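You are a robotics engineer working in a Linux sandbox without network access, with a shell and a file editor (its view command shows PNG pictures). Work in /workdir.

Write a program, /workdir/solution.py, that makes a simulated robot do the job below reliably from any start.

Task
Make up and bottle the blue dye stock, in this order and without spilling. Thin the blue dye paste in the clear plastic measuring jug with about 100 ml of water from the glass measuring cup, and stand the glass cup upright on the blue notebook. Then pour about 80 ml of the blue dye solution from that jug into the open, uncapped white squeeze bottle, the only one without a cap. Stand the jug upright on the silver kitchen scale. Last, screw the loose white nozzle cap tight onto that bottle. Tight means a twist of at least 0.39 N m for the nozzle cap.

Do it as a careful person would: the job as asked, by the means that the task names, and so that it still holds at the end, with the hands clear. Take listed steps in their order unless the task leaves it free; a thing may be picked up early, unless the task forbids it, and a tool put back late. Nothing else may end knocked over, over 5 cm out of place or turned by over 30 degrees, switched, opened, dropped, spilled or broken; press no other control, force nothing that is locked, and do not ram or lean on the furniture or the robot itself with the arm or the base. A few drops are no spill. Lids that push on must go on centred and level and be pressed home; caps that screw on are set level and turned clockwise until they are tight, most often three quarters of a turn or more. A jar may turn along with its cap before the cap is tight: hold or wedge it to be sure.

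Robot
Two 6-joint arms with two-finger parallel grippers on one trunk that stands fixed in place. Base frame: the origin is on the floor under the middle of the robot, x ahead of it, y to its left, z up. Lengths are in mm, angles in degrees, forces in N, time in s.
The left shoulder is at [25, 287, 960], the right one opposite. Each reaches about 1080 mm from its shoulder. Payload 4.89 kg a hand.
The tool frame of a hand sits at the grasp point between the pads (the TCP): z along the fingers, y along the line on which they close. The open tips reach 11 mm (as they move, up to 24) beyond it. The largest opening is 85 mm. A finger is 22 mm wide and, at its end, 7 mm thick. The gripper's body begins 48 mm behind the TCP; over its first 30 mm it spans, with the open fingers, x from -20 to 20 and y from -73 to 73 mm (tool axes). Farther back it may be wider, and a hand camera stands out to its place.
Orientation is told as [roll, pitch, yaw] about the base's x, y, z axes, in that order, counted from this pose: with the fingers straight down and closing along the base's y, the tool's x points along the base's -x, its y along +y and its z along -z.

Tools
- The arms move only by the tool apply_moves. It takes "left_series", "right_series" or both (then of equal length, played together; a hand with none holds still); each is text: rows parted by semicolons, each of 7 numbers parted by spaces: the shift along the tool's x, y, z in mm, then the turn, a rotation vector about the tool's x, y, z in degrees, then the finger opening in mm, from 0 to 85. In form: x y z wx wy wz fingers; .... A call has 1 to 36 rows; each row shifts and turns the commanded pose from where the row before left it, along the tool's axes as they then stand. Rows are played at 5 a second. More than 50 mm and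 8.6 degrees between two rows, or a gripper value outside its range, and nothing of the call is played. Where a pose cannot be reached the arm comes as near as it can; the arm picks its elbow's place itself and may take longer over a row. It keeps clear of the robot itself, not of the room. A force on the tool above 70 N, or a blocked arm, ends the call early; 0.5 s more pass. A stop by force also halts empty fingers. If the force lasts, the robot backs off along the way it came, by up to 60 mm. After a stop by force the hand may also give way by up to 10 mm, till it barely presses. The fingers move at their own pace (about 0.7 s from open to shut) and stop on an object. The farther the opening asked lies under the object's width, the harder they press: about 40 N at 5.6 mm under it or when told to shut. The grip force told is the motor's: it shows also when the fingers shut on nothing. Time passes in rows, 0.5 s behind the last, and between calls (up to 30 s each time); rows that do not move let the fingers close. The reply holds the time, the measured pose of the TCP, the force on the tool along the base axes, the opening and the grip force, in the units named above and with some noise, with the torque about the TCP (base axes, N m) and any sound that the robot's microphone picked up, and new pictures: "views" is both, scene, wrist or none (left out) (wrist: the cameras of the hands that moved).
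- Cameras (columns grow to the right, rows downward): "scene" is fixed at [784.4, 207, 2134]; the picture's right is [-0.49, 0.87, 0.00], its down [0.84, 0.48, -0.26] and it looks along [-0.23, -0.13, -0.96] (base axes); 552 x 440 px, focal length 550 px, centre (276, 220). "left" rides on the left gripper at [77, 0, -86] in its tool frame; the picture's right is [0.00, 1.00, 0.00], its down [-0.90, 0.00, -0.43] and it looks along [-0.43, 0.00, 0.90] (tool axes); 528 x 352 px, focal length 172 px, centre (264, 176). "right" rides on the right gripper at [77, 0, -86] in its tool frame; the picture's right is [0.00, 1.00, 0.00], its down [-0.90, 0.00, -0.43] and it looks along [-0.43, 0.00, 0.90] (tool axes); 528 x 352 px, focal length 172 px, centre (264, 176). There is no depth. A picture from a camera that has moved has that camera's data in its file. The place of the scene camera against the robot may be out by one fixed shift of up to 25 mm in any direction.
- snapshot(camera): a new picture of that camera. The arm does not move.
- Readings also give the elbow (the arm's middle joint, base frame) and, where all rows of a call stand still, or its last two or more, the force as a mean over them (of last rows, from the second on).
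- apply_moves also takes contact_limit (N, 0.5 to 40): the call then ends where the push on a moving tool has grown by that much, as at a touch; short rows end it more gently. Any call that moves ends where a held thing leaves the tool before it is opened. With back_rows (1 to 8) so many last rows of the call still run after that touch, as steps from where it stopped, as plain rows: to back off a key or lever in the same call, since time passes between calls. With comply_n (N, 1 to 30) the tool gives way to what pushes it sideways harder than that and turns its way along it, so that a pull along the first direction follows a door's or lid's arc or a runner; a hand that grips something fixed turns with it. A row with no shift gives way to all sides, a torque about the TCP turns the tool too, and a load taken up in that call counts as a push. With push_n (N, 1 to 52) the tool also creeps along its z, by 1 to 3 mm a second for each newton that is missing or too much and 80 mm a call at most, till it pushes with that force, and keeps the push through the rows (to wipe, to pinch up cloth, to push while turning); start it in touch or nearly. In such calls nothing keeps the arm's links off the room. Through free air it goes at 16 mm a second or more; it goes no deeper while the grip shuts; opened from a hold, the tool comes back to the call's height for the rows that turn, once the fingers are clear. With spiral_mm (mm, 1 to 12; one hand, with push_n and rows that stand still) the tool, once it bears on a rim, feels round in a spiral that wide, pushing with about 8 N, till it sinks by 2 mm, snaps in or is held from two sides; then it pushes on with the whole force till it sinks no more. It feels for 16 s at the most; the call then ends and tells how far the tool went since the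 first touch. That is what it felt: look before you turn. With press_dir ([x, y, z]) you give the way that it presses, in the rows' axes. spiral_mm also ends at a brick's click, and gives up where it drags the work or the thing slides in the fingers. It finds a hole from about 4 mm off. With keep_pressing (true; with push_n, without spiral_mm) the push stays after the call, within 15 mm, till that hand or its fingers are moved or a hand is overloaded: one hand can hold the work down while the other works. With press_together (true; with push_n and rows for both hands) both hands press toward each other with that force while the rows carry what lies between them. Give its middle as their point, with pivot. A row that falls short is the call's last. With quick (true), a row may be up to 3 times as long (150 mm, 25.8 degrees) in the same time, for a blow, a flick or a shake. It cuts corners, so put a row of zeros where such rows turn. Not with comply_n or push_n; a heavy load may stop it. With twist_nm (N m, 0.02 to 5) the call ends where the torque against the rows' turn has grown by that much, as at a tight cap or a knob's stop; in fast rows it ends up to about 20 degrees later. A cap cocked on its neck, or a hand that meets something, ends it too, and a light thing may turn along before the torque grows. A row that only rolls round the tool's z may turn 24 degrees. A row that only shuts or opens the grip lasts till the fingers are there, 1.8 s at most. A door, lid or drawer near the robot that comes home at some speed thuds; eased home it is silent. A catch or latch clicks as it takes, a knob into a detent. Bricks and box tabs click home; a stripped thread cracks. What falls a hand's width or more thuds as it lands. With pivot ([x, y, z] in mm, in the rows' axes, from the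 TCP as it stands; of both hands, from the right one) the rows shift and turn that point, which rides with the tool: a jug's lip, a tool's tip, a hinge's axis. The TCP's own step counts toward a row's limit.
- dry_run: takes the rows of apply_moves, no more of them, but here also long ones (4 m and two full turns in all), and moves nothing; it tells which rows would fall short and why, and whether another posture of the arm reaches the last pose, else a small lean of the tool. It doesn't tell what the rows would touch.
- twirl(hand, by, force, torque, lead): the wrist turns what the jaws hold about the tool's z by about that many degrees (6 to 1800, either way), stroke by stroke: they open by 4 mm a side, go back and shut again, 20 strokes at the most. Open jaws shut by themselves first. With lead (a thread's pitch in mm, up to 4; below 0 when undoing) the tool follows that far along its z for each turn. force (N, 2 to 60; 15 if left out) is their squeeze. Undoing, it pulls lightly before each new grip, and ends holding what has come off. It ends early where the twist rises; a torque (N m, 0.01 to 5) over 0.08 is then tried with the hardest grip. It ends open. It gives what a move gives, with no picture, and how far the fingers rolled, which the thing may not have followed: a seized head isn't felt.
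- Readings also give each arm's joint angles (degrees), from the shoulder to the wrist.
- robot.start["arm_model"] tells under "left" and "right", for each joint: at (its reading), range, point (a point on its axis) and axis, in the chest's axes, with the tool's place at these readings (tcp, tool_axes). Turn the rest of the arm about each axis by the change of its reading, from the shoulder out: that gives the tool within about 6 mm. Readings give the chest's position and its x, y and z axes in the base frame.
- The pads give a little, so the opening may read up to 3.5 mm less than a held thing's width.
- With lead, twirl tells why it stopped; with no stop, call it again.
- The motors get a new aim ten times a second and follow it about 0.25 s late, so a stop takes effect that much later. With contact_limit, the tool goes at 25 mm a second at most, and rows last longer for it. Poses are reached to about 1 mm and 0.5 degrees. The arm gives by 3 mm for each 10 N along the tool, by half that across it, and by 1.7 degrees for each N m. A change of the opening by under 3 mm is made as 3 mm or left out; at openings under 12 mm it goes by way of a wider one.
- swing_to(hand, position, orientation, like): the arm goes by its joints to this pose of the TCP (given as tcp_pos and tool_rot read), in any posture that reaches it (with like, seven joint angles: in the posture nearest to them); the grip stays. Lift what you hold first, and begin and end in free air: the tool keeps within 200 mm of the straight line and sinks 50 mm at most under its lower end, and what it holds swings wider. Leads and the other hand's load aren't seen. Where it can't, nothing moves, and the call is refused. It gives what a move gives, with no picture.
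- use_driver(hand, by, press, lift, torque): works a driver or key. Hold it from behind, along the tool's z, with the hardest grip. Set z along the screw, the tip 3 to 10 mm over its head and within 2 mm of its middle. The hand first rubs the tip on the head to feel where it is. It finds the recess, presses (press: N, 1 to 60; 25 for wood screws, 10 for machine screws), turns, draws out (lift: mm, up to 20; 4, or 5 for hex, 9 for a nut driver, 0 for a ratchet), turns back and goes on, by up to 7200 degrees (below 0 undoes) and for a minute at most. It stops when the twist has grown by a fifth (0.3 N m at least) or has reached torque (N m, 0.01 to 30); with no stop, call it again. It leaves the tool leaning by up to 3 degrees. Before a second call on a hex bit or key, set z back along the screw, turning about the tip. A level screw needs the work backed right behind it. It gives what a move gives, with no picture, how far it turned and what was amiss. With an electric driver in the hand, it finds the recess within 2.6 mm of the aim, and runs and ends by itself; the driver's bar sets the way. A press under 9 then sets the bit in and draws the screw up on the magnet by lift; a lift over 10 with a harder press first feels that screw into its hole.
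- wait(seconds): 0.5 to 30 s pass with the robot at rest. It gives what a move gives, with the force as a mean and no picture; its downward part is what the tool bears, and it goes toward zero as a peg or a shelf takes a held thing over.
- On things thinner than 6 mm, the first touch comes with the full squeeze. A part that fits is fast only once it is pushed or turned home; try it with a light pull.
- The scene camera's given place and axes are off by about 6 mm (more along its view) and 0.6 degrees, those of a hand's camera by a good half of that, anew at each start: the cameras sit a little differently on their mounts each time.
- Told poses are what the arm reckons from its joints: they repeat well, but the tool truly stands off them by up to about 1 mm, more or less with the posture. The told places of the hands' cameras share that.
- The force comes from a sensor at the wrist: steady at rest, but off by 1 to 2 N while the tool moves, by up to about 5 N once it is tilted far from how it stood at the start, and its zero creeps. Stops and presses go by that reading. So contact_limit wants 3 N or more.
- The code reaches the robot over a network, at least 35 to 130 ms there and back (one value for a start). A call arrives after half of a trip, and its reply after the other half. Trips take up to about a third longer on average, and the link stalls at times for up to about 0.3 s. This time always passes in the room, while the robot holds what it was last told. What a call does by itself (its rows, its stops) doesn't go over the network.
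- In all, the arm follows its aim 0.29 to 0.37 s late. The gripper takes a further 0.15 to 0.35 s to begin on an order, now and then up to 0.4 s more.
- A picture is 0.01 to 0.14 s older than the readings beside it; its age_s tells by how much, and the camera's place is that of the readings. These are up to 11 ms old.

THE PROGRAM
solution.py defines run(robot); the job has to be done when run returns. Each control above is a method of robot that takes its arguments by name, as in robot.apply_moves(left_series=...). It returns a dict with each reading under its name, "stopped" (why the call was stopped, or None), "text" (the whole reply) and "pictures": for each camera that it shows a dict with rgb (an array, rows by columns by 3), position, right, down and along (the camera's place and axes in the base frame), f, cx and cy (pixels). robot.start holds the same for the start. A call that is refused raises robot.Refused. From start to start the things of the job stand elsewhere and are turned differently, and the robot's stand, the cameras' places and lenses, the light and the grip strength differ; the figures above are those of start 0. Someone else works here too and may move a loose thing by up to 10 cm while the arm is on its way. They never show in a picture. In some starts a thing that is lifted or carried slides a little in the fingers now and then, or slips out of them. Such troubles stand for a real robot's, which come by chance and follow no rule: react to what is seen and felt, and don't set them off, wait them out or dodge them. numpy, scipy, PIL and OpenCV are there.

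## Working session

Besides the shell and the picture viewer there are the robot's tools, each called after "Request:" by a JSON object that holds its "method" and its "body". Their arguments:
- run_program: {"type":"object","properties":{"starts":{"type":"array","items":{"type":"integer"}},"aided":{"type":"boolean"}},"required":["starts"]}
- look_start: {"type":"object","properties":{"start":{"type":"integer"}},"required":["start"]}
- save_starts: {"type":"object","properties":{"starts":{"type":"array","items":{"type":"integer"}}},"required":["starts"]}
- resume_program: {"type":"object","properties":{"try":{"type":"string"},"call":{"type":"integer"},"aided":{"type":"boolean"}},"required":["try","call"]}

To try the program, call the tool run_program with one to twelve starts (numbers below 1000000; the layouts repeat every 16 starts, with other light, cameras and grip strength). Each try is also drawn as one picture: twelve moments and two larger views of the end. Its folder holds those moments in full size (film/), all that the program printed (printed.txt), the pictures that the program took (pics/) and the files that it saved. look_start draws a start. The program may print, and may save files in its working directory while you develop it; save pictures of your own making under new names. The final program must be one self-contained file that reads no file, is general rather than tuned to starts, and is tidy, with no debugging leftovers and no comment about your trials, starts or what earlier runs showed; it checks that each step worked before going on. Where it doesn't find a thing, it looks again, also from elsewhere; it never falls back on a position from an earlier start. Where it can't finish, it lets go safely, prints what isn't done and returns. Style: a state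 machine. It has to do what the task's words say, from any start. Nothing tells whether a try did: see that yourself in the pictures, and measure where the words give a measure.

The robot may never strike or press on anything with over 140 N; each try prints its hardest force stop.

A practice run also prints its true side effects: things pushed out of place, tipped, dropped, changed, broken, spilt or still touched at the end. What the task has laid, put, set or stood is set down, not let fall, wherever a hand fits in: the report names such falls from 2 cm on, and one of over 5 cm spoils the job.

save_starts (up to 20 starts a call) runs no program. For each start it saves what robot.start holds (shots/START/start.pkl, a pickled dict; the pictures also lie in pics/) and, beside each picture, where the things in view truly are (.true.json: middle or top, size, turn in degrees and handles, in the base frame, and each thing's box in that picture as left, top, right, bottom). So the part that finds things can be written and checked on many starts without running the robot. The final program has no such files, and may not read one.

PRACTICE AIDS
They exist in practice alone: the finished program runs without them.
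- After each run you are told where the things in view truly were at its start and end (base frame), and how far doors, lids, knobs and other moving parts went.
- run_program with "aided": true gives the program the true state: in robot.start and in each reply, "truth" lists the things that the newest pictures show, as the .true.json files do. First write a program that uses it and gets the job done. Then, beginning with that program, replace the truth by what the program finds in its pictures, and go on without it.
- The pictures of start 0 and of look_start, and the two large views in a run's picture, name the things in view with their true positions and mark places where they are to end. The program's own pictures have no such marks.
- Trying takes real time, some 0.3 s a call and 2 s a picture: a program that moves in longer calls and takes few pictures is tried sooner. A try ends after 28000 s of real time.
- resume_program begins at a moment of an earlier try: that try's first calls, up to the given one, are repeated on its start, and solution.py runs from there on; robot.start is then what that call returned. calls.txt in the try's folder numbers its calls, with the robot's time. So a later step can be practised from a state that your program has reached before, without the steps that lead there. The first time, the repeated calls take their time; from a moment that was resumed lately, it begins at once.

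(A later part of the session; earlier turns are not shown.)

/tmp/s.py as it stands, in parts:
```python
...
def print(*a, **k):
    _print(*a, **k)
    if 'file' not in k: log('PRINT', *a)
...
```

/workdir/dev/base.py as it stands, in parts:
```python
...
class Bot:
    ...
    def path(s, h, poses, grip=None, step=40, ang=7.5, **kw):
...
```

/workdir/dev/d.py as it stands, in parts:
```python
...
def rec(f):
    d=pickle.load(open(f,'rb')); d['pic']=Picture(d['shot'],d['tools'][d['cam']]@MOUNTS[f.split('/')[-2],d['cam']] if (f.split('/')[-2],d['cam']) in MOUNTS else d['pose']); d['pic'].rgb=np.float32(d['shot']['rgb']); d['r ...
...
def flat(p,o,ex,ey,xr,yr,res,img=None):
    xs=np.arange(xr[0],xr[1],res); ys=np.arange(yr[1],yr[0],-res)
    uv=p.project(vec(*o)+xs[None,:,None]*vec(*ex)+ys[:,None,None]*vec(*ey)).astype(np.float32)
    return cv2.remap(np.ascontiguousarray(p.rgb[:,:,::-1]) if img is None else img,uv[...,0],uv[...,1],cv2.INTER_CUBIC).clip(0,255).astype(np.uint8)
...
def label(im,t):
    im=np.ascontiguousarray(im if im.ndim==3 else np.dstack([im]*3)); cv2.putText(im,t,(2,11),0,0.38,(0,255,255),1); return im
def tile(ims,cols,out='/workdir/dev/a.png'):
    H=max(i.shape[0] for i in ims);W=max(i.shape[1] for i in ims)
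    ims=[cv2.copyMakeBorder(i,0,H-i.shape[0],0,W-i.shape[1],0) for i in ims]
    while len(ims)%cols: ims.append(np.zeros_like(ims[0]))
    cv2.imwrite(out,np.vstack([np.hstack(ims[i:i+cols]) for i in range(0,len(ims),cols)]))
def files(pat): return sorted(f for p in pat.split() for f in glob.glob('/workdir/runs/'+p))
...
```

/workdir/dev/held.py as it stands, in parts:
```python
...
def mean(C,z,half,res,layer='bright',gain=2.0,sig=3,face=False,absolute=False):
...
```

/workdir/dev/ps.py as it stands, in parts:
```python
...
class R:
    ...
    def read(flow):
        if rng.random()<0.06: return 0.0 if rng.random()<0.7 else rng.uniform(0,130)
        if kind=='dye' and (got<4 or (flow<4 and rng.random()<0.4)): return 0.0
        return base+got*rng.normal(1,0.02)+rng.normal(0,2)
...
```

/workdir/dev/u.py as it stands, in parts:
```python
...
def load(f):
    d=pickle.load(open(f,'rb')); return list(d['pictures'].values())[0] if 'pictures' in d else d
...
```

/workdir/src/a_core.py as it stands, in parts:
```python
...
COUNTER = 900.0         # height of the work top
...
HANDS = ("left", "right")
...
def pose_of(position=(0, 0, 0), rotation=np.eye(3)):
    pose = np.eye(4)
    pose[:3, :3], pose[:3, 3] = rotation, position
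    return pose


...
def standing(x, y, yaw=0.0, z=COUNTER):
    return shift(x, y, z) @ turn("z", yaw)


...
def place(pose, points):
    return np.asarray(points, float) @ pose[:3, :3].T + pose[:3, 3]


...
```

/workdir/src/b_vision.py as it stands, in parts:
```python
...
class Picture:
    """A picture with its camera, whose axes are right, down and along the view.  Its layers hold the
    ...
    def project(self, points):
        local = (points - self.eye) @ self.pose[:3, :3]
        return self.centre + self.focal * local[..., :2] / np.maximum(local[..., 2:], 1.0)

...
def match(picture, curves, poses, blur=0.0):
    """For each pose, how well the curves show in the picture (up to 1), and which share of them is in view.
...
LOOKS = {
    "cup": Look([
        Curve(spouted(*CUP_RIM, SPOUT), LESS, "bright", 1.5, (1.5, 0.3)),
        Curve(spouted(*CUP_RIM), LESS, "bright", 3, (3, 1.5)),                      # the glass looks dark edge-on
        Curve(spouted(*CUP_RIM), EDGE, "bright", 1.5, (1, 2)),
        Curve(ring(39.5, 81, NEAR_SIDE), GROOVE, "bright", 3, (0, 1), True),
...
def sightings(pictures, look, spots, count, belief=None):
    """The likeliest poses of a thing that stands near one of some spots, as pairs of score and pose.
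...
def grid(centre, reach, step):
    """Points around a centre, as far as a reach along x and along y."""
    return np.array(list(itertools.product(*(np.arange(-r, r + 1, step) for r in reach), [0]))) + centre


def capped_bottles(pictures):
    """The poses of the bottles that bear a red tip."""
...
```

```bash
cd /workdir && export OMP_NUM_THREADS=1 OPENBLAS_NUM_THREADS=1 && cat > dev/p1.py <<'E'
import sys,json; sys.path.insert(0,'/workdir/dev')
from d import *
def plain(R,n):
    f=glob.glob(f'/workdir/runs/{R}/pics/{n:03d}_*.json')[0]; j=json.load(open(f))
    rgb=cv2.imread(f[:-5]+'.png')[:,:,::-1]
    pose=pose_of(j['position'],np.column_stack([j['right'],j['down'],j['along']]))
    p=Picture(dict(rgb=rgb,f=j['f'],cx=j['cx'],cy=j['cy']),pose); p.rgb=np.float32(rgb); p.hand=f[:-5].split('_')[-1]
    return p
if __name__=='__main__':
    R='033_start2000'
    print(open(glob.glob(f'/workdir/runs/{R}/pics/133*.json')[0]).read())
    ims=[]
    T=standing(718,93)
    for n in (133,136,7,157):
        p=plain(R,n)
        S=sightings([p],LOOKS['bottle'],grid(T[:3,3],(110,110),3),3,T)
        print(n,[(round(float(s),2),P[:2,3]) for s,P in S])
        im=cv2.resize(p.rgb[:,:,::-1].astype(np.uint8),None,fx=1.4,fy=1.4,interpolation=cv2.INTER_CUBIC)
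        ims.append(label(im,str(n)))
    tile(ims,2)
E
python3 dev/p1.py
```

```text
{"position": [718.4, 93.4, 1190.8], "right": [-0.8655, 0.5009, 0.0079], "down": [0.454, 0.7777, 0.435], "along": [0.2118, 0.38, -0.9005], "f": 172.2, "cx": 264.0, "cy": 176.0, "age_s": 0.04}
133 [(0.12, array([716.3,  91.9])), (0.1, array([626. ,  52.3])), (0.05, array([677.2,  25.4]))]
136 [(0.22, array([715.3,  93.1])), (0.05, array([613.1,  86.3])), (0.04, array([653.2,  24.4]))]
7 [(0.39, array([717.7,  92.1])), (0.21, array([711.8,  94.9])), (0.09, array([623.3,  62.6]))]
157 [(0.31, array([716.3,  91.3])), (0.12, array([768.7,  83.2])), (0.1, array([712.2,  46.4]))]
```

View /workdir/dev/a.png

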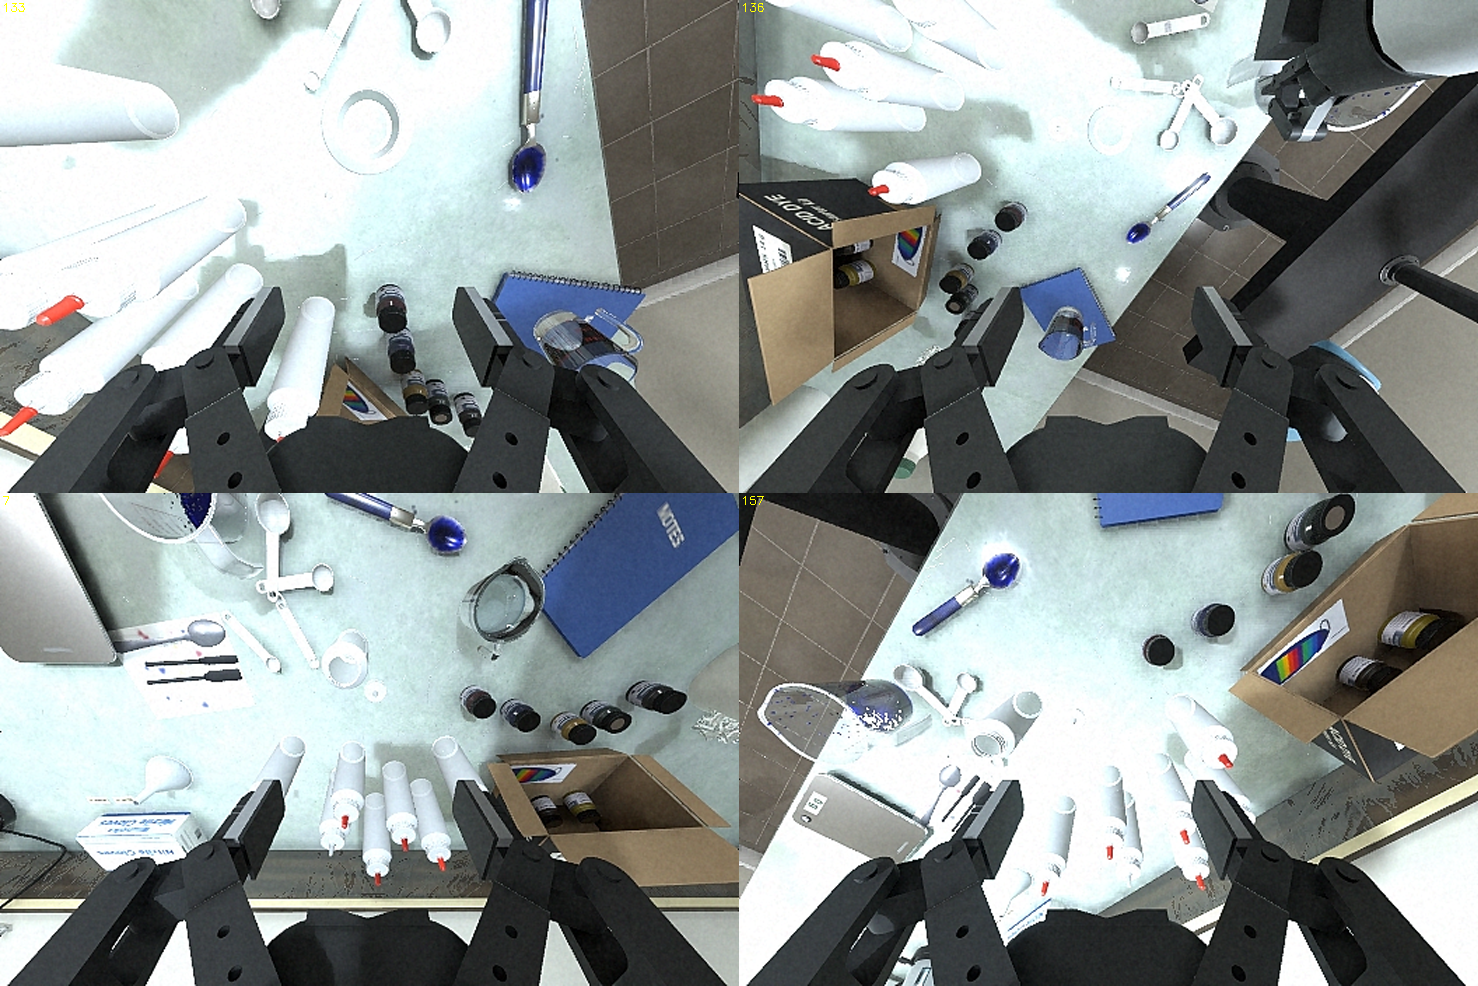

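```bash
cd /workdir && export OMP_NUM_THREADS=1 OPENBLAS_NUM_THREADS=1 && cat > dev/p2.py <<'E'
import sys; sys.path.insert(0,'/workdir/dev')
from p1 import *
R='033_start2000'; T=standing(718,93); ims=[]
for n in (133,136):
    p=plain(R,n); o=place(T,(0,0,140)); o[:2]=(716.3,92)
    a=flat(p,o,(0,-1,0),(1,0,0),(-45,45),(-45,45),0.25)
    ims+= [label(a,str(n)), label(np.clip((a.astype(float)-200)*4.6,0,255).astype(np.uint8),'stretch')]
    for k in ('white',):
        L=p.layers[k]; ims.append(label(flat(p,o,(0,-1,0),(1,0,0),(-45,45),(-45,45),0.25,np.float32(128+(L-np.median(L))*3000)),k))
    P=standing(716.3,92)
    for c in LOOKS['bottle'].curves[:5]:
        print(n,c.layer,c.taps,c.width,c.weights,'%.2f'%match(p,[c],P[None])[0][0])
    print('sat share',(p.rgb.min(2)>250).mean(),(p.rgb.max(2)>252).mean(), p.rgb.mean(), np.median(p.rgb))
tile(ims,3)
ps=[plain(R,n) for n in (155,157,159,163,165,167)]
S=sightings(ps,LOOKS['bottle'],grid((730,50,COUNTER),(260,640),5),12)
print([(round(float(s),2),P[:2,3]) for s,P in S])
print([P[:2,3] for P in capped_bottles(ps)])
for n in (2,5,7,11,14,16,21,24,34,38,118,122,133,136,155,157,159):
    p=plain(R,n); print(n,p.hand,'mean %.0f median %.0f sat %.2f'%(p.rgb.mean(),np.median(p.rgb),(p.rgb.max(2)>252).mean()))
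E
python3 dev/p2.py
```

```text
133 white (-1, 0, 1) 3 (1.5, 0) 0.16
133 bright (-1.5, 0, 1.5) 1.5 (1, 0) 0.14
133 bright (-1.5, 0, 1.5) 1.5 (1, 0.5) 0.39
133 white (-1.5, 0, 1.5) 6 (1.5, 0) -0.07
133 red (1, 0, -1) 6 (1.2, 0) 0.06
sat share 0.21531185433884298 0.30524707300275483 165.62692 191.0
136 white (-1, 0, 1) 3 (1.5, 0) 0.25
136 bright (-1.5, 0, 1.5) 1.5 (1, 0) 0.13
136 bright (-1.5, 0, 1.5) 1.5 (1, 0.5) 0.01
136 white (-1.5, 0, 1.5) 6 (1.5, 0) 0.31
136 red (1, 0, -1) 6 (1.2, 0) 0.22
sat share 0.07265302169421488 0.1381069214876033 126.70202 116.0
[(0.47, array([719.5,  93.5])), (0.35, array([907.2, -31. ])), (0.3, array([920.1,  85.9])), (0.27, array([983.5,  61.4])), (0.27, array([909.6, 271. ])), (0.23, array([935.8,   3.5])), (0.22, array([896.4, -38.5])), (0.22, array([944.5, 611.1])), (0.21, array([804.4, 298. ])), (0.21, array([549.4, 434.2])), (0.2, array([578.9, 227.7])), (0.19, array([915.3, -20.9]))]
[array([907.2, -31. ]), array([920.1,  85.9])]
2 left mean 126 median 133 sat 0.08
5 left mean 106 median 90 sat 0.06
7 left mean 149 median 157 sat 0.17
11 right mean 119 median 135 sat 0.00
14 right mean 109 median 84 sat 0.01
16 right mean 127 median 143 sat 0.00
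21 left mean 141 median 149 sat 0.13
24 left mean 141 median 138 sat 0.19
34 right mean 102 median 113 sat 0.00
38 right mean 104 median 89 sat 0.00
118 left mean 100 median 88 sat 0.00
122 right mean 113 median 125 sat 0.00
133 left mean 166 median 191 sat 0.31
136 left mean 127 median 116 sat 0.14
155 left mean 124 median 116 sat 0.08
157 left mean 147 median 139 sat 0.23
159 left mean 129 median 106 sat 0.13
```

View /workdir/dev/a.png

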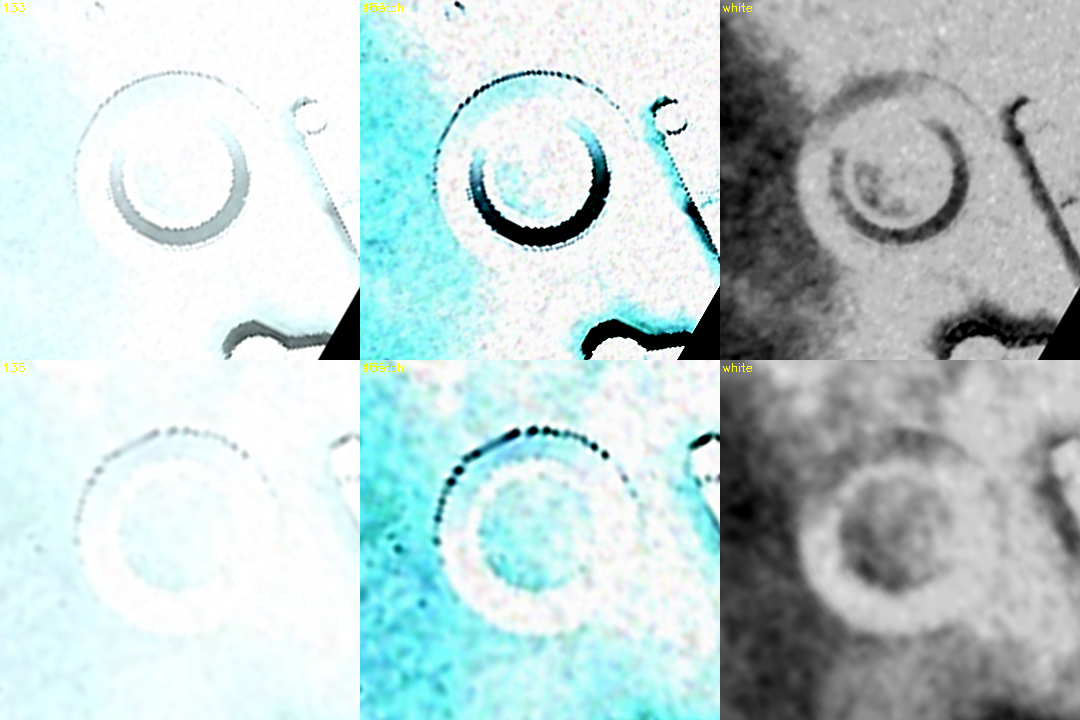

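```bash
cd /workdir && export OMP_NUM_THREADS=1 OPENBLAS_NUM_THREADS=1 && cat > dev/p3.py <<'E'
import sys; sys.path.insert(0,'/workdir/dev')
from p1 import *
def stats(f):
    j=json.load(open(f[:-4]+'.json')); rgb=cv2.imread(f)[:,:,::-1]
    pose=pose_of(j['position'],np.column_stack([j['right'],j['down'],j['along']]))
    p=Picture(dict(rgb=rgb,f=j['f'],cx=j['cx'],cy=j['cy']),pose)
    pts=grid((760,50,COUNTER),(110,300),8); uv=p.project(pts).astype(int)
    ok=(uv[:,0]>0)&(uv[:,0]<528)&(uv[:,1]>0)&(uv[:,1]<352); v=rgb[uv[ok,1],uv[ok,0]].astype(float); v=v[v.mean(1)>0.6*np.percentile(v.mean(1),90)]
    return np.median(v,0), (v.max(1)>252).mean()
if __name__=='__main__':
  seen={}
  for d in sorted(glob.glob('/workdir/runs/*_start*')):
    s=int(d.split('start')[1]); F=sorted(glob.glob(d+'/pics/*.png'))
    L=[f for f in F if f.endswith('left.png')]; Rr=[f for f in F if f.endswith('right.png')]
    if len(L)<4 or len(Rr)<4: continue
    try: seen[s]=[stats(L[0]),stats(Rr[0]),stats(L[3]),stats(Rr[3])]
    except Exception as e: pass
  for s,v in sorted(seen.items(),key=lambda kv:-max(kv[1][2][0].mean(),kv[1][3][0].mean()))[:14]: print(s,*['%s %.2f |'%(m.astype(int),sat) for m,sat in v])
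  print(len(seen))
  for s,v in sorted(seen.items(),key=lambda kv:min(kv[1][2][0].mean(),kv[1][3][0].mean()))[:5]: print(s,*['%s %.2f |'%(m.astype(int),sat) for m,sat in v])
E
python3 dev/p3.py; ls shots | wc -l; ls shots | tr '\n' ' '
```

```text
95 [253 254 252] 0.65 | [185 187 169] 0.01 | [250 252 246] 0.54 | [205 207 188] 0.11 |
1016 [195 207 206] 0.00 | [253 254 254] 0.62 | [161 175 173] 0.00 | [239 251 251] 0.48 |
65 [230 251 253] 0.53 | [195 205 203] 0.00 | [228 252 253] 0.55 | [168 178 176] 0.00 |
1025 [225 251 254] 0.55 | [254 254 254] 0.72 | [186 213 220] 0.12 | [228 252 253] 0.53 |
2000 [233 252 253] 0.55 | [215 226 218] 0.20 | [220 246 248] 0.42 | [179 191 183] 0.01 |
2002 [225 231 229] 0.02 | [245 248 230] 0.35 | [178 186 179] 0.00 | [234 242 218] 0.30 |
1010 [219 236 238] 0.14 | [226 240 238] 0.13 | [216 238 238] 0.25 | [188 203 201] 0.06 |
82 [212 222 216] 0.05 | [209 222 216] 0.09 | [224 237 230] 0.20 | [191 205 198] 0.08 |
23 [186 200 193] 0.00 | [239 246 236] 0.41 | [180 195 188] 0.00 | [225 236 223] 0.20 |
1019 [223 217 198] 0.10 | [241 250 238] 0.47 | [200 198 180] 0.10 | [225 236 221] 0.31 |
102 [195 214 210] 0.00 | [213 225 220] 0.05 | [176 195 191] 0.00 | [219 234 228] 0.19 |
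92 [239 251 237] 0.44 | [205 208 192] 0.07 | [223 236 221] 0.26 | [208 211 195] 0.14 |
1008 [219 227 216] 0.14 | [228 240 232] 0.20 | [223 232 222] 0.17 | [212 229 219] 0.18 |
74 [230 241 240] 0.04 | [244 254 254] 0.60 | [213 229 228] 0.12 | [210 233 232] 0.19 |
100
15 [239 246 235] 0.44 | [174 178 175] 0.00 | [178 187 177] 0.00 | [137 141 134] 0.00 |
47 [219 227 220] 0.18 | [183 193 193] 0.00 | [171 178 173] 0.01 | [138 146 142] 0.00 |
13 [167 188 194] 0.03 | [140 153 153] 0.00 | [153 173 178] 0.00 | [136 147 149] 0.00 |
17 [226 233 230] 0.07 | [194 217 216] 0.00 | [182 194 188] 0.00 | [140 155 153] 0.00 |
16 [221 233 226] 0.20 | [231 252 251] 0.49 | [172 185 177] 0.01 | [143 155 154] 0.01 |
16
0 1 10 11 12 13 14 15 2 3 4 5 6 7 8 9 
```

```bash
cd /workdir && export OMP_NUM_THREADS=1 OPENBLAS_NUM_THREADS=1 && nproc && ls runs/032_start1026/*.pkl | sed 's/.*\///' | tr '\n' ' ' | cut -c1-4200; echo; ls -d runs/02[5-9]* runs/03* | wc -l; du -sh runs
```

```text
1
001_left_survey-survey-overview-view.pkl 002_left_survey-survey-overview-view.pkl 003_left_survey-survey-overview-view.pkl 004_right_survey-survey-overview-view.pkl 005_right_survey-survey-overview-view.pkl 006_right_survey-survey-overview-view.pkl 007_left_fetch-inspect-spot-view.pkl 008_left_fetch-take-confirm-spot-view.pkl 009_left_fetch-take-check_hold-regauge.pkl 010_left_start_over-recover-carry-regauge.pkl 011_left_start_over-empty_hands-put_back-carry-regauge.pkl 012_left_start_over-empty_hands-put_back-set_down-regauge.pkl 013_left_start_over-empty_hands-put_back-set_down-regauge.pkl 014_left_fetch-inspect-spot-view.pkl 015_left_fetch-take-confirm-spot-view.pkl 016_left_fetch-take-check_hold-regauge.pkl 017_right_pour-inspect-spot-view.pkl 018_right_pour-confirm-spot-view.pkl 019_right_pour.pkl 020_left_pour-check_hold-regauge.pkl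 021_left_pour-check_hold-regauge.pkl 022_right_pour-confirm-spot-view.pkl 023_right_pour.pkl 024_left_pour-check_hold-regauge.pkl 025_right_pour.pkl 026_left_pour-check_hold-regauge.pkl 027_left_start_over-recover-carry-regauge.pkl 028_left_start_over-empty_hands-put_back-carry-regauge.pkl 029_left_start_over-empty_hands-put_back-set_down-regauge.pkl 030_left_start_over-empty_hands-put_back-set_down-regauge.pkl 031_left_fetch-inspect-spot-view.pkl 032_left_fetch-take-confirm-spot-view.pkl 033_left_fetch-take-check_hold-regauge.pkl 034_right_pour-inspect-spot-view.pkl 035_right_pour-confirm-spot-view.pkl 036_right_pour.pkl 037_left_pour-check_hold-regauge.pkl 038_left_pour-check_hold-regauge.pkl 039_right_pour-confirm-spot-view.pkl 040_right_pour.pkl 041_left_pour-check_hold-regauge.pkl 042_right_pour.pkl 043_left_pour-check_hold-regauge.pkl 044_right_pour.pkl 045_left_pour-check_hold-regauge.pkl 046_right_pour.pkl 047_left_pour-check_hold-regauge.pkl 048_right_pour.pkl 049_right_pour.pkl 050_left_pour-check_hold-regauge.pkl 051_right_pour.pkl 052_left_pour-check_hold-regauge.pkl 053_right_pour.pkl 054_left_pour-check_hold-regauge.pkl 055_right_pour.pkl 056_left_pour-check_hold-regauge.pkl 057_right_pour.pkl 058_left_pour-check_hold-regauge.pkl 059_right_pour.pkl 060_left_pour-check_hold-regauge.pkl 061_right_pour.pkl 062_left_stand-regauge.pkl 063_left_stand-scout-view.pkl 064_left_stand-scout-confirm-spot-view.pkl 065_left_stand-carry-regauge.pkl 066_left_stand-set_down-regauge.pkl 067_left_stand-set_down-regauge.pkl 068_left_stand-inspect-spot-view.pkl 069_right_fetch-inspect-spot-view.pkl 070_right_fetch-take-confirm-spot-view.pkl 071_right_fetch-take-check_hold-regauge.pkl 072_left_pour-inspect-spot-view.pkl 073_left_pour-confirm-spot-view.pkl 074_left_pour.pkl 075_right_pour-check_hold-regauge.pkl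 076_right_pour-check_hold-regauge.pkl 077_left_pour-confirm-spot-view.pkl 078_left_pour.pkl 079_right_pour-check_hold-regauge.pkl 080_left_pour.pkl 081_right_pour-check_hold-regauge.pkl 082_left_pour.pkl 083_left_pour.pkl 084_right_pour-check_hold-regauge.pkl 085_left_pour.pkl 086_right_pour-check_hold-regauge.pkl 087_left_pour.pkl 088_right_pour-check_hold-regauge.pkl 089_left_pour.pkl 090_right_pour-check_hold-regauge.pkl 091_left_pour.pkl 092_right_pour-check_hold-regauge.pkl 093_left_pour.pkl 094_right_stand-regauge.pkl 095_right_stand-scout-view.pkl 096_right_stand-scout-confirm-spot-view.pkl 097_right_stand-carry-regauge.pkl 098_right_stand-set_down-regauge.pkl 099_right_stand-set_down-regauge.pkl 100_right_stand-inspect-spot-view.pkl 101_left_fetch-inspect-spot-view.pkl 102_left_fetch-take-confirm-spot-view.pkl 103_left_fetch-take-check_hold-regauge.pkl 104_left_seat_cap-inspect-spot-view.pkl 105_left_seat_cap-carry-regauge.pkl 106_right_seat_cap-hold_bottle-confirm-spot-view.pkl 107_left_seat_cap-inspect-spot-view.pkl 108_left_seat_cap-carry-regauge.pkl 109_left_seat_cap-regauge.pkl 110_left_seat_cap-regauge.pkl 111_left_seat_cap-regauge.pkl 112_left_seat_cap-regauge.pkl scale.pkl 

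71
7.9G	runs
```

Request:
{"method": "save_starts", "body": {"starts": [3000,3001,3002,3003,3004,3005,3006,3007,3008,3009,3010,3011,3012,3013,3014,3015,3016,3017,3018,3019]}}

```text
shots/3000: start.pkl, pics/000_scene.true.json, pics/000_right.true.json, pics/000_left.true.json
shots/3001: start.pkl, pics/000_scene.true.json, pics/000_right.true.json, pics/000_left.true.json
shots/3002: start.pkl, pics/000_scene.true.json, pics/000_right.true.json, pics/000_left.true.json
shots/3003: start.pkl, pics/000_scene.true.json, pics/000_right.true.json, pics/000_left.true.json
shots/3004: start.pkl, pics/000_scene.true.json, pics/000_right.true.json, pics/000_left.true.json
shots/3005: start.pkl, pics/000_scene.true.json, pics/000_right.true.json, pics/000_left.true.json
shots/3006: start.pkl, pics/000_scene.true.json, pics/000_right.true.json, pics/000_left.true.json
shots/3007: start.pkl, pics/000_scene.true.json, pics/000_right.true.json, pics/000_left.true.json
shots/3008: start.pkl, pics/000_scene.true.json, pics/000_right.true.json, pics/000_left.true.json
shots/3009: start.pkl, pics/000_scene.true.json, pics/000_right.true.json, pics/000_left.true.json
shots/3010: start.pkl, pics/000_scene.true.json, pics/000_right.true.json, pics/000_left.true.json
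shots/3011: start.pkl, pics/000_scene.true.json, pics/000_right.true.json, pics/000_left.true.json
shots/3012: start.pkl, pics/000_scene.true.json, pics/000_right.true.json, pics/000_left.true.json
shots/3013: start.pkl, pics/000_scene.true.json, pics/000_right.true.json, pics/000_left.true.json
shots/3014: start.pkl, pics/000_scene.true.json, pics/000_right.true.json, pics/000_left.true.json
shots/3015: start.pkl, pics/000_scene.true.json, pics/000_right.true.json, pics/000_left.true.json
shots/3016: start.pkl, pics/000_scene.true.json, pics/000_right.true.json, pics/000_left.true.json
shots/3017: start.pkl, pics/000_scene.true.json, pics/000_right.true.json, pics/000_left.true.json
shots/3018: start.pkl, pics/000_scene.true.json, pics/000_right.true.json, pics/000_left.true.json
shots/3019: start.pkl, pics/000_scene.true.json, pics/000_right.true.json, pics/000_left.true.json
```

Request:
{"method": "save_starts", "body": {"starts": [3020,3021,3022,3023,3024,3025,3026,3027,3028,3029,3030,3031,3032,3033,3034,3035,3036,3037,3038,3039]}}

```text
shots/3020: start.pkl, pics/000_scene.true.json, pics/000_right.true.json, pics/000_left.true.json
shots/3021: start.pkl, pics/000_scene.true.json, pics/000_right.true.json, pics/000_left.true.json
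shots/3022: start.pkl, pics/000_scene.true.json, pics/000_right.true.json, pics/000_left.true.json
shots/3023: start.pkl, pics/000_scene.true.json, pics/000_right.true.json, pics/000_left.true.json
shots/3024: start.pkl, pics/000_scene.true.json, pics/000_right.true.json, pics/000_left.true.json
shots/3025: start.pkl, pics/000_scene.true.json, pics/000_right.true.json, pics/000_left.true.json
shots/3026: start.pkl, pics/000_scene.true.json, pics/000_right.true.json, pics/000_left.true.json
shots/3027: start.pkl, pics/000_scene.true.json, pics/000_right.true.json, pics/000_left.true.json
shots/3028: start.pkl, pics/000_scene.true.json, pics/000_right.true.json, pics/000_left.true.json
shots/3029: start.pkl, pics/000_scene.true.json, pics/000_right.true.json, pics/000_left.true.json
shots/3030: start.pkl, pics/000_scene.true.json, pics/000_right.true.json, pics/000_left.true.json
shots/3031: start.pkl, pics/000_scene.true.json, pics/000_right.true.json, pics/000_left.true.json
shots/3032: start.pkl, pics/000_scene.true.json, pics/000_right.true.json, pics/000_left.true.json
shots/3033: start.pkl, pics/000_scene.true.json, pics/000_right.true.json, pics/000_left.true.json
shots/3034: start.pkl, pics/000_scene.true.json, pics/000_right.true.json, pics/000_left.true.json
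shots/3035: start.pkl, pics/000_scene.true.json, pics/000_right.true.json, pics/000_left.true.json
shots/3036: start.pkl, pics/000_scene.true.json, pics/000_right.true.json, pics/000_left.true.json
shots/3037: start.pkl, pics/000_scene.true.json, pics/000_right.true.json, pics/000_left.true.json
shots/3038: start.pkl, pics/000_scene.true.json, pics/000_right.true.json, pics/000_left.true.json
shots/3039: start.pkl, pics/000_scene.true.json, pics/000_right.true.json, pics/000_left.true.json
```

Request:
{"method": "save_starts", "body": {"starts": [3040,3041,3042,3043,3044,3045,3046,3047,3048,3049,3050,3051,3052,3053,3054,3055,3056,3057,3058,3059]}}

```text
shots/3040: start.pkl, pics/000_scene.true.json, pics/000_right.true.json, pics/000_left.true.json
shots/3041: start.pkl, pics/000_scene.true.json, pics/000_right.true.json, pics/000_left.true.json
shots/3042: start.pkl, pics/000_scene.true.json, pics/000_right.true.json, pics/000_left.true.json
shots/3043: start.pkl, pics/000_scene.true.json, pics/000_right.true.json, pics/000_left.true.json
shots/3044: start.pkl, pics/000_scene.true.json, pics/000_right.true.json, pics/000_left.true.json
shots/3045: start.pkl, pics/000_scene.true.json, pics/000_right.true.json, pics/000_left.true.json
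shots/3046: start.pkl, pics/000_scene.true.json, pics/000_right.true.json, pics/000_left.true.json
shots/3047: start.pkl, pics/000_scene.true.json, pics/000_right.true.json, pics/000_left.true.json
shots/3048: start.pkl, pics/000_scene.true.json, pics/000_right.true.json, pics/000_left.true.json
shots/3049: start.pkl, pics/000_scene.true.json, pics/000_right.true.json, pics/000_left.true.json
shots/3050: start.pkl, pics/000_scene.true.json, pics/000_right.true.json, pics/000_left.true.json
shots/3051: start.pkl, pics/000_scene.true.json, pics/000_right.true.json, pics/000_left.true.json
shots/3052: start.pkl, pics/000_scene.true.json, pics/000_right.true.json, pics/000_left.true.json
shots/3053: start.pkl, pics/000_scene.true.json, pics/000_right.true.json, pics/000_left.true.json
shots/3054: start.pkl, pics/000_scene.true.json, pics/000_right.true.json, pics/000_left.true.json
shots/3055: start.pkl, pics/000_scene.true.json, pics/000_right.true.json, pics/000_left.true.json
shots/3056: start.pkl, pics/000_scene.true.json, pics/000_right.true.json, pics/000_left.true.json
shots/3057: start.pkl, pics/000_scene.true.json, pics/000_right.true.json, pics/000_left.true.json
shots/3058: start.pkl, pics/000_scene.true.json, pics/000_right.true.json, pics/000_left.true.json
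shots/3059: start.pkl, pics/000_scene.true.json, pics/000_right.true.json, pics/000_left.true.json
```

Request:
{"method": "save_starts", "body": {"starts": [3060,3061,3062,3063,3064,3065,3066,3067,3068,3069,3070,3071,3072,3073,3074,3075,3076,3077,3078,3079]}}

```text
shots/3060: start.pkl, pics/000_scene.true.json, pics/000_right.true.json, pics/000_left.true.json
shots/3061: start.pkl, pics/000_scene.true.json, pics/000_right.true.json, pics/000_left.true.json
shots/3062: start.pkl, pics/000_scene.true.json, pics/000_right.true.json, pics/000_left.true.json
shots/3063: start.pkl, pics/000_scene.true.json, pics/000_right.true.json, pics/000_left.true.json
shots/3064: start.pkl, pics/000_scene.true.json, pics/000_right.true.json, pics/000_left.true.json
shots/3065: start.pkl, pics/000_scene.true.json, pics/000_right.true.json, pics/000_left.true.json
shots/3066: start.pkl, pics/000_scene.true.json, pics/000_right.true.json, pics/000_left.true.json
shots/3067: start.pkl, pics/000_scene.true.json, pics/000_right.true.json, pics/000_left.true.json
shots/3068: start.pkl, pics/000_scene.true.json, pics/000_right.true.json, pics/000_left.true.json
shots/3069: start.pkl, pics/000_scene.true.json, pics/000_right.true.json, pics/000_left.true.json
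shots/3070: start.pkl, pics/000_scene.true.json, pics/000_right.true.json, pics/000_left.true.json
shots/3071: start.pkl, pics/000_scene.true.json, pics/000_right.true.json, pics/000_left.true.json
shots/3072: start.pkl, pics/000_scene.true.json, pics/000_right.true.json, pics/000_left.true.json
shots/3073: start.pkl, pics/000_scene.true.json, pics/000_right.true.json, pics/000_left.true.json
shots/3074: start.pkl, pics/000_scene.true.json, pics/000_right.true.json, pics/000_left.true.json
shots/3075: start.pkl, pics/000_scene.true.json, pics/000_right.true.json, pics/000_left.true.json
shots/3076: start.pkl, pics/000_scene.true.json, pics/000_right.true.json, pics/000_left.true.json
shots/3077: start.pkl, pics/000_scene.true.json, pics/000_right.true.json, pics/000_left.true.json
shots/3078: start.pkl, pics/000_scene.true.json, pics/000_right.true.json, pics/000_left.true.json
shots/3079: start.pkl, pics/000_scene.true.json, pics/000_right.true.json, pics/000_left.true.json
```

Request:
{"method": "save_starts", "body": {"starts": [3080,3081,3082,3083,3084,3085,3086,3087,3088,3089,3090,3091,3092,3093,3094,3095,3096,3097,3098,3099]}}

```text
shots/3080: start.pkl, pics/000_scene.true.json, pics/000_right.true.json, pics/000_left.true.json
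shots/3081: start.pkl, pics/000_scene.true.json, pics/000_right.true.json, pics/000_left.true.json
shots/3082: start.pkl, pics/000_scene.true.json, pics/000_right.true.json, pics/000_left.true.json
shots/3083: start.pkl, pics/000_scene.true.json, pics/000_right.true.json, pics/000_left.true.json
shots/3084: start.pkl, pics/000_scene.true.json, pics/000_right.true.json, pics/000_left.true.json
shots/3085: start.pkl, pics/000_scene.true.json, pics/000_right.true.json, pics/000_left.true.json
shots/3086: start.pkl, pics/000_scene.true.json, pics/000_right.true.json, pics/000_left.true.json
shots/3087: start.pkl, pics/000_scene.true.json, pics/000_right.true.json, pics/000_left.true.json
shots/3088: start.pkl, pics/000_scene.true.json, pics/000_right.true.json, pics/000_left.true.json
shots/3089: start.pkl, pics/000_scene.true.json, pics/000_right.true.json, pics/000_left.true.json
shots/3090: start.pkl, pics/000_scene.true.json, pics/000_right.true.json, pics/000_left.true.json
shots/3091: start.pkl, pics/000_scene.true.json, pics/000_right.true.json, pics/000_left.true.json
shots/3092: start.pkl, pics/000_scene.true.json, pics/000_right.true.json, pics/000_left.true.json
shots/3093: start.pkl, pics/000_scene.true.json, pics/000_right.true.json, pics/000_left.true.json
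shots/3094: start.pkl, pics/000_scene.true.json, pics/000_right.true.json, pics/000_left.true.json
shots/3095: start.pkl, pics/000_scene.true.json, pics/000_right.true.json, pics/000_left.true.json
shots/3096: start.pkl, pics/000_scene.true.json, pics/000_right.true.json, pics/000_left.true.json
shots/3097: start.pkl, pics/000_scene.true.json, pics/000_right.true.json, pics/000_left.true.json
shots/3098: start.pkl, pics/000_scene.true.json, pics/000_right.true.json, pics/000_left.true.json
shots/3099: start.pkl, pics/000_scene.true.json, pics/000_right.true.json, pics/000_left.true.json
```

```bash
cd /workdir && export OMP_NUM_THREADS=1 OPENBLAS_NUM_THREADS=1 && cat > dev/p4.py <<'E'
import sys; sys.path.insert(0,'/workdir/dev')
from p3 import *
rows=[]
for d in sorted(glob.glob('/workdir/shots/3???'))+['/workdir/runs/033_start2000']+glob.glob('/workdir/runs/*start95')[-1:]:
    r=[]
    for h in ('left','right'):
        f=d+f'/pics/000_{h}.png'; m,s=stats(f); g=cv2.imread(f,0).astype(np.float32)
        noise=np.median(np.abs(g-cv2.blur(g,(3,3)))[20:100]); sharp=np.percentile(np.abs(cv2.Laplacian(cv2.GaussianBlur(g,(0,0),0.7),-1)),99.5)
        r.append((m,s,noise,sharp))
    rows.append((d.split('/')[-1],r))
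def show(key,n,t):
    print(t)
    for s,r in sorted(rows,key=key)[:n]: print('  ',s,*['%s %.2f n%.1f s%.0f |'%(m.astype(int),sat,no,sh) for m,sat,no,sh in r])
show(lambda x:-x[1][0][1],8,'left bright'); show(lambda x:-x[1][1][1],5,'right bright'); show(lambda x:-min(x[1][1][1],x[1][0][1]),4,'both')
show(lambda x:min(r[0].mean() for r in x[1]),3,'dark'); show(lambda x:-max(r[2] for r in x[1]),3,'noisy'); show(lambda x:min(r[3]/r[0].mean() for r in x[1]),3,'blurred')
show(lambda x:min(r[0][2]/r[0][0] for r in x[1]),2,'yellow'); show(lambda x:-max(r[0][2]/r[0][0] for r in x[1]),2,'blue')
E
python3 dev/p4.py
```

```text
left bright
   3014 [255 255 255] 0.88 n0.8 s92 | [220 232 228] 0.08 n0.9 s33 |
   3092 [255 255 255] 0.84 n0.6 s44 | [186 193 188] 0.00 n1.2 s54 |
   3038 [254 255 254] 0.71 n0.8 s91 | [226 245 242] 0.41 n0.6 s63 |
   3088 [249 254 254] 0.69 n1.2 s94 | [198 214 209] 0.04 n0.9 s55 |
   3061 [254 254 251] 0.67 n1.1 s67 | [216 219 205] 0.00 n0.6 s57 |
   024_start95 [253 254 252] 0.65 n1.4 s56 | [185 187 169] 0.01 n0.9 s31 |
   3093 [246 254 254] 0.63 n0.8 s64 | [205 220 218] 0.00 n1.2 s48 |
   3024 [247 254 253] 0.62 n1.0 s65 | [225 229 222] 0.14 n1.1 s50 |
right bright
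   3056 [250 253 237] 0.52 n0.8 s60 | [254 255 254] 0.75 n0.9 s58 |
   3040 [229 246 239] 0.32 n1.1 s41 | [252 255 255] 0.74 n0.8 s82 |
   3020 [245 249 240] 0.42 n0.7 s38 | [254 254 254] 0.66 n1.3 s83 |
   3082 [241 244 237] 0.26 n0.8 s68 | [237 252 254] 0.60 n0.6 s82 |
   3041 [215 226 218] 0.00 n0.6 s56 | [247 254 247] 0.57 n0.6 s82 |
both
   3056 [250 253 237] 0.52 n0.8 s60 | [254 255 254] 0.75 n0.9 s58 |
   3098 [248 252 246] 0.48 n1.1 s58 | [232 251 253] 0.53 n0.6 s69 |
   3097 [246 253 253] 0.61 n1.4 s61 | [234 249 247] 0.45 n1.2 s71 |
   3020 [245 249 240] 0.42 n0.7 s38 | [254 254 254] 0.66 n1.3 s83 |
dark
   3054 [197 198 186] 0.00 n0.6 s33 | [145 160 154] 0.00 n0.6 s43 |
   3053 [155 167 167] 0.00 n0.7 s38 | [199 210 208] 0.04 n0.6 s55 |
   3019 [207 216 207] 0.07 n1.1 s59 | [177 181 171] 0.00 n0.6 s33 |
noisy
   3030 [238 234 208] 0.27 n0.8 s57 | [208 213 196] 0.09 n1.7 s81 |
   033_start2000 [233 252 253] 0.55 n1.7 s90 | [215 226 218] 0.20 n0.9 s88 |
   3022 [210 217 209] 0.04 n1.6 s88 | [235 247 236] 0.41 n0.7 s37 |
blurred
   3039 [199 208 205] 0.00 n1.3 s27 | [210 230 235] 0.26 n0.7 s71 |
   3044 [215 227 223] 0.08 n1.0 s47 | [207 217 212] 0.00 n0.6 s28 |
   3009 [234 245 246] 0.40 n0.8 s33 | [204 217 214] 0.00 n0.7 s76 |
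yellow
   3003 [214 217 196] 0.04 n1.2 s75 | [195 186 168] 0.00 n0.7 s80 |
   3030 [238 234 208] 0.27 n0.8 s57 | [208 213 196] 0.09 n1.7 s81 |
blue
   3087 [183 212 214] 0.04 n1.1 s44 | [207 216 209] 0.12 n1.3 s55 |
   3027 [198 218 224] 0.21 n1.1 s36 | [208 223 219] 0.08 n0.7 s69 |
```

```bash
cd /workdir && export OMP_NUM_THREADS=1 OPENBLAS_NUM_THREADS=1 && python3 - <<'E'
import sys; sys.path.insert(0,'/workdir/dev')
from d import *
tile([label(cv2.imread(f'/workdir/shots/{s}/pics/000_{h}.png'),f'{s} {h}') for s,h in ((3014,'left'),(3092,'left'),(3056,'right'),(3014,'right'),(3038,'left'),(3056,'left'))],3)
E
```

```text
(no output)
```

View /workdir/dev/a.png

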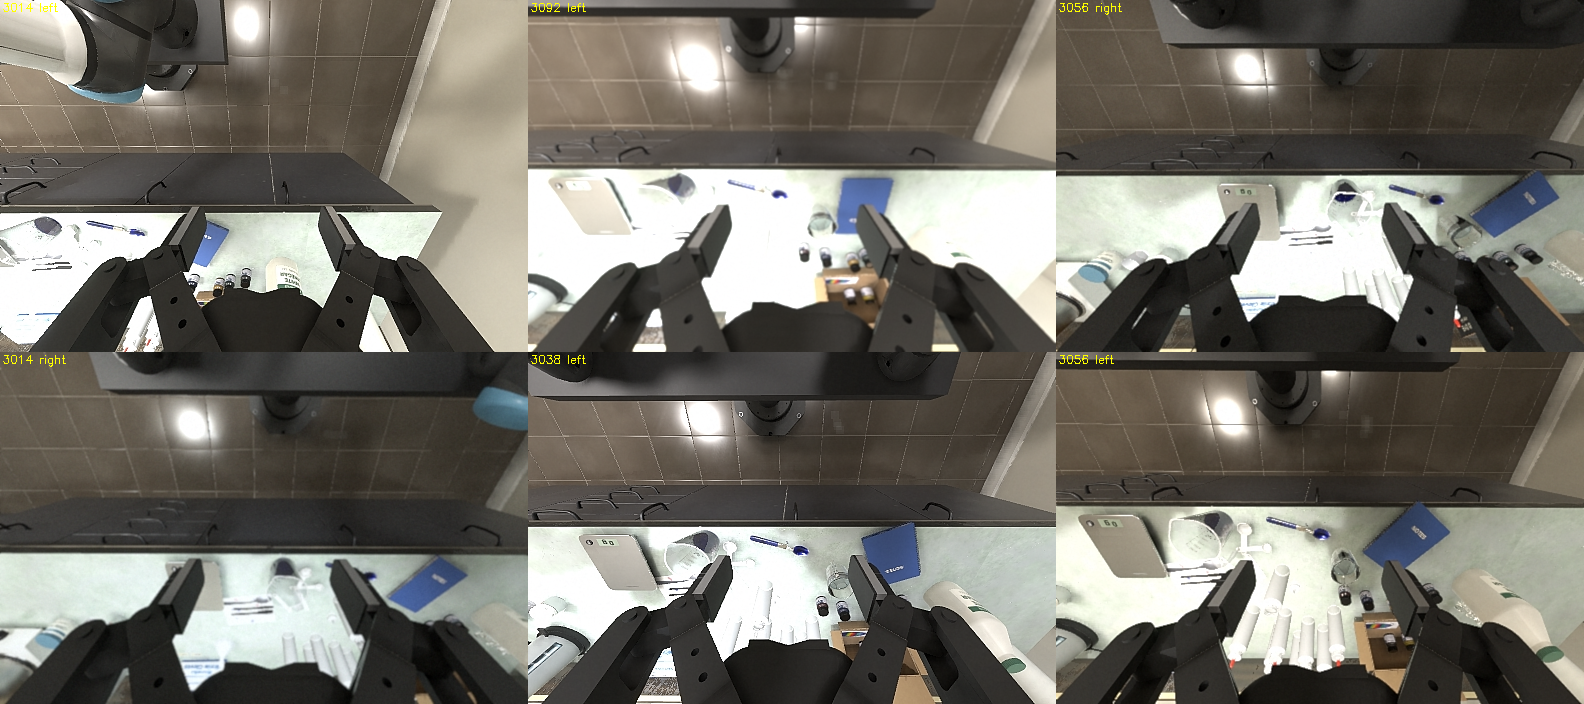

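```bash
cd /workdir && export OMP_NUM_THREADS=1 OPENBLAS_NUM_THREADS=1 && cat > dev/p5.py <<'E'
import sys; sys.path.insert(0,'/workdir/dev')
from d import *
for R in ('032_start1025','029_start1008'):
  F=files(R+'/[0-9]*.pkl'); T=rec(F[7])['things']
  for cam in HANDS:
    out=[]
    for f in F:
        if f'_{cam}_' not in f or 'view' not in f: continue
        d=rec(f); p=d['pic']; v=[]
        for pts in (place(T['notebook'],grid((0,0,13),(60,90),10)), grid((470,100,0),(100,300),30)*(0,1,0)+(250,0,0)):
            loc=(pts-p.eye)@p.pose[:3,:3]; uv=p.project(pts).astype(int); ok=(uv[:,0]>0)&(uv[:,0]<528)&(uv[:,1]>0)&(uv[:,1]<200)&(loc[:,2]>0)
            v.append(np.median(p.rgb[uv[ok,1],uv[ok,0]],0) if ok.mean()>0.5 else None)
        if v[0] is not None and v[0][2]>1.3*v[0][0]: out.append((p.rgb.mean(),((p.rgb/255)**2.2).mean(),v[0][2],f.split('/')[-1][:3]))
    print(R,cam,' '.join('%s:m%.0f nb%.0f|'%(o[3],o[0],o[2]) for o in sorted(out)))
E
python3 dev/p5.py
```

```text
032_start1025 left 002:m99 nb138| 038:m105 nb161| 042:m106 nb112| 001:m110 nb112| 003:m131 nb111|
032_start1025 right 015:m125 nb165| 011:m142 nb157| 068:m154 nb133| 079:m162 nb150|Traceback (most recent call last):
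  File "/workdir/dev/p5.py", line 4, in <module>
    F=files(R+'/[0-9]*.pkl'); T=rec(F[7])['things']
                                    ~^^^
IndexError: list index out of range
```

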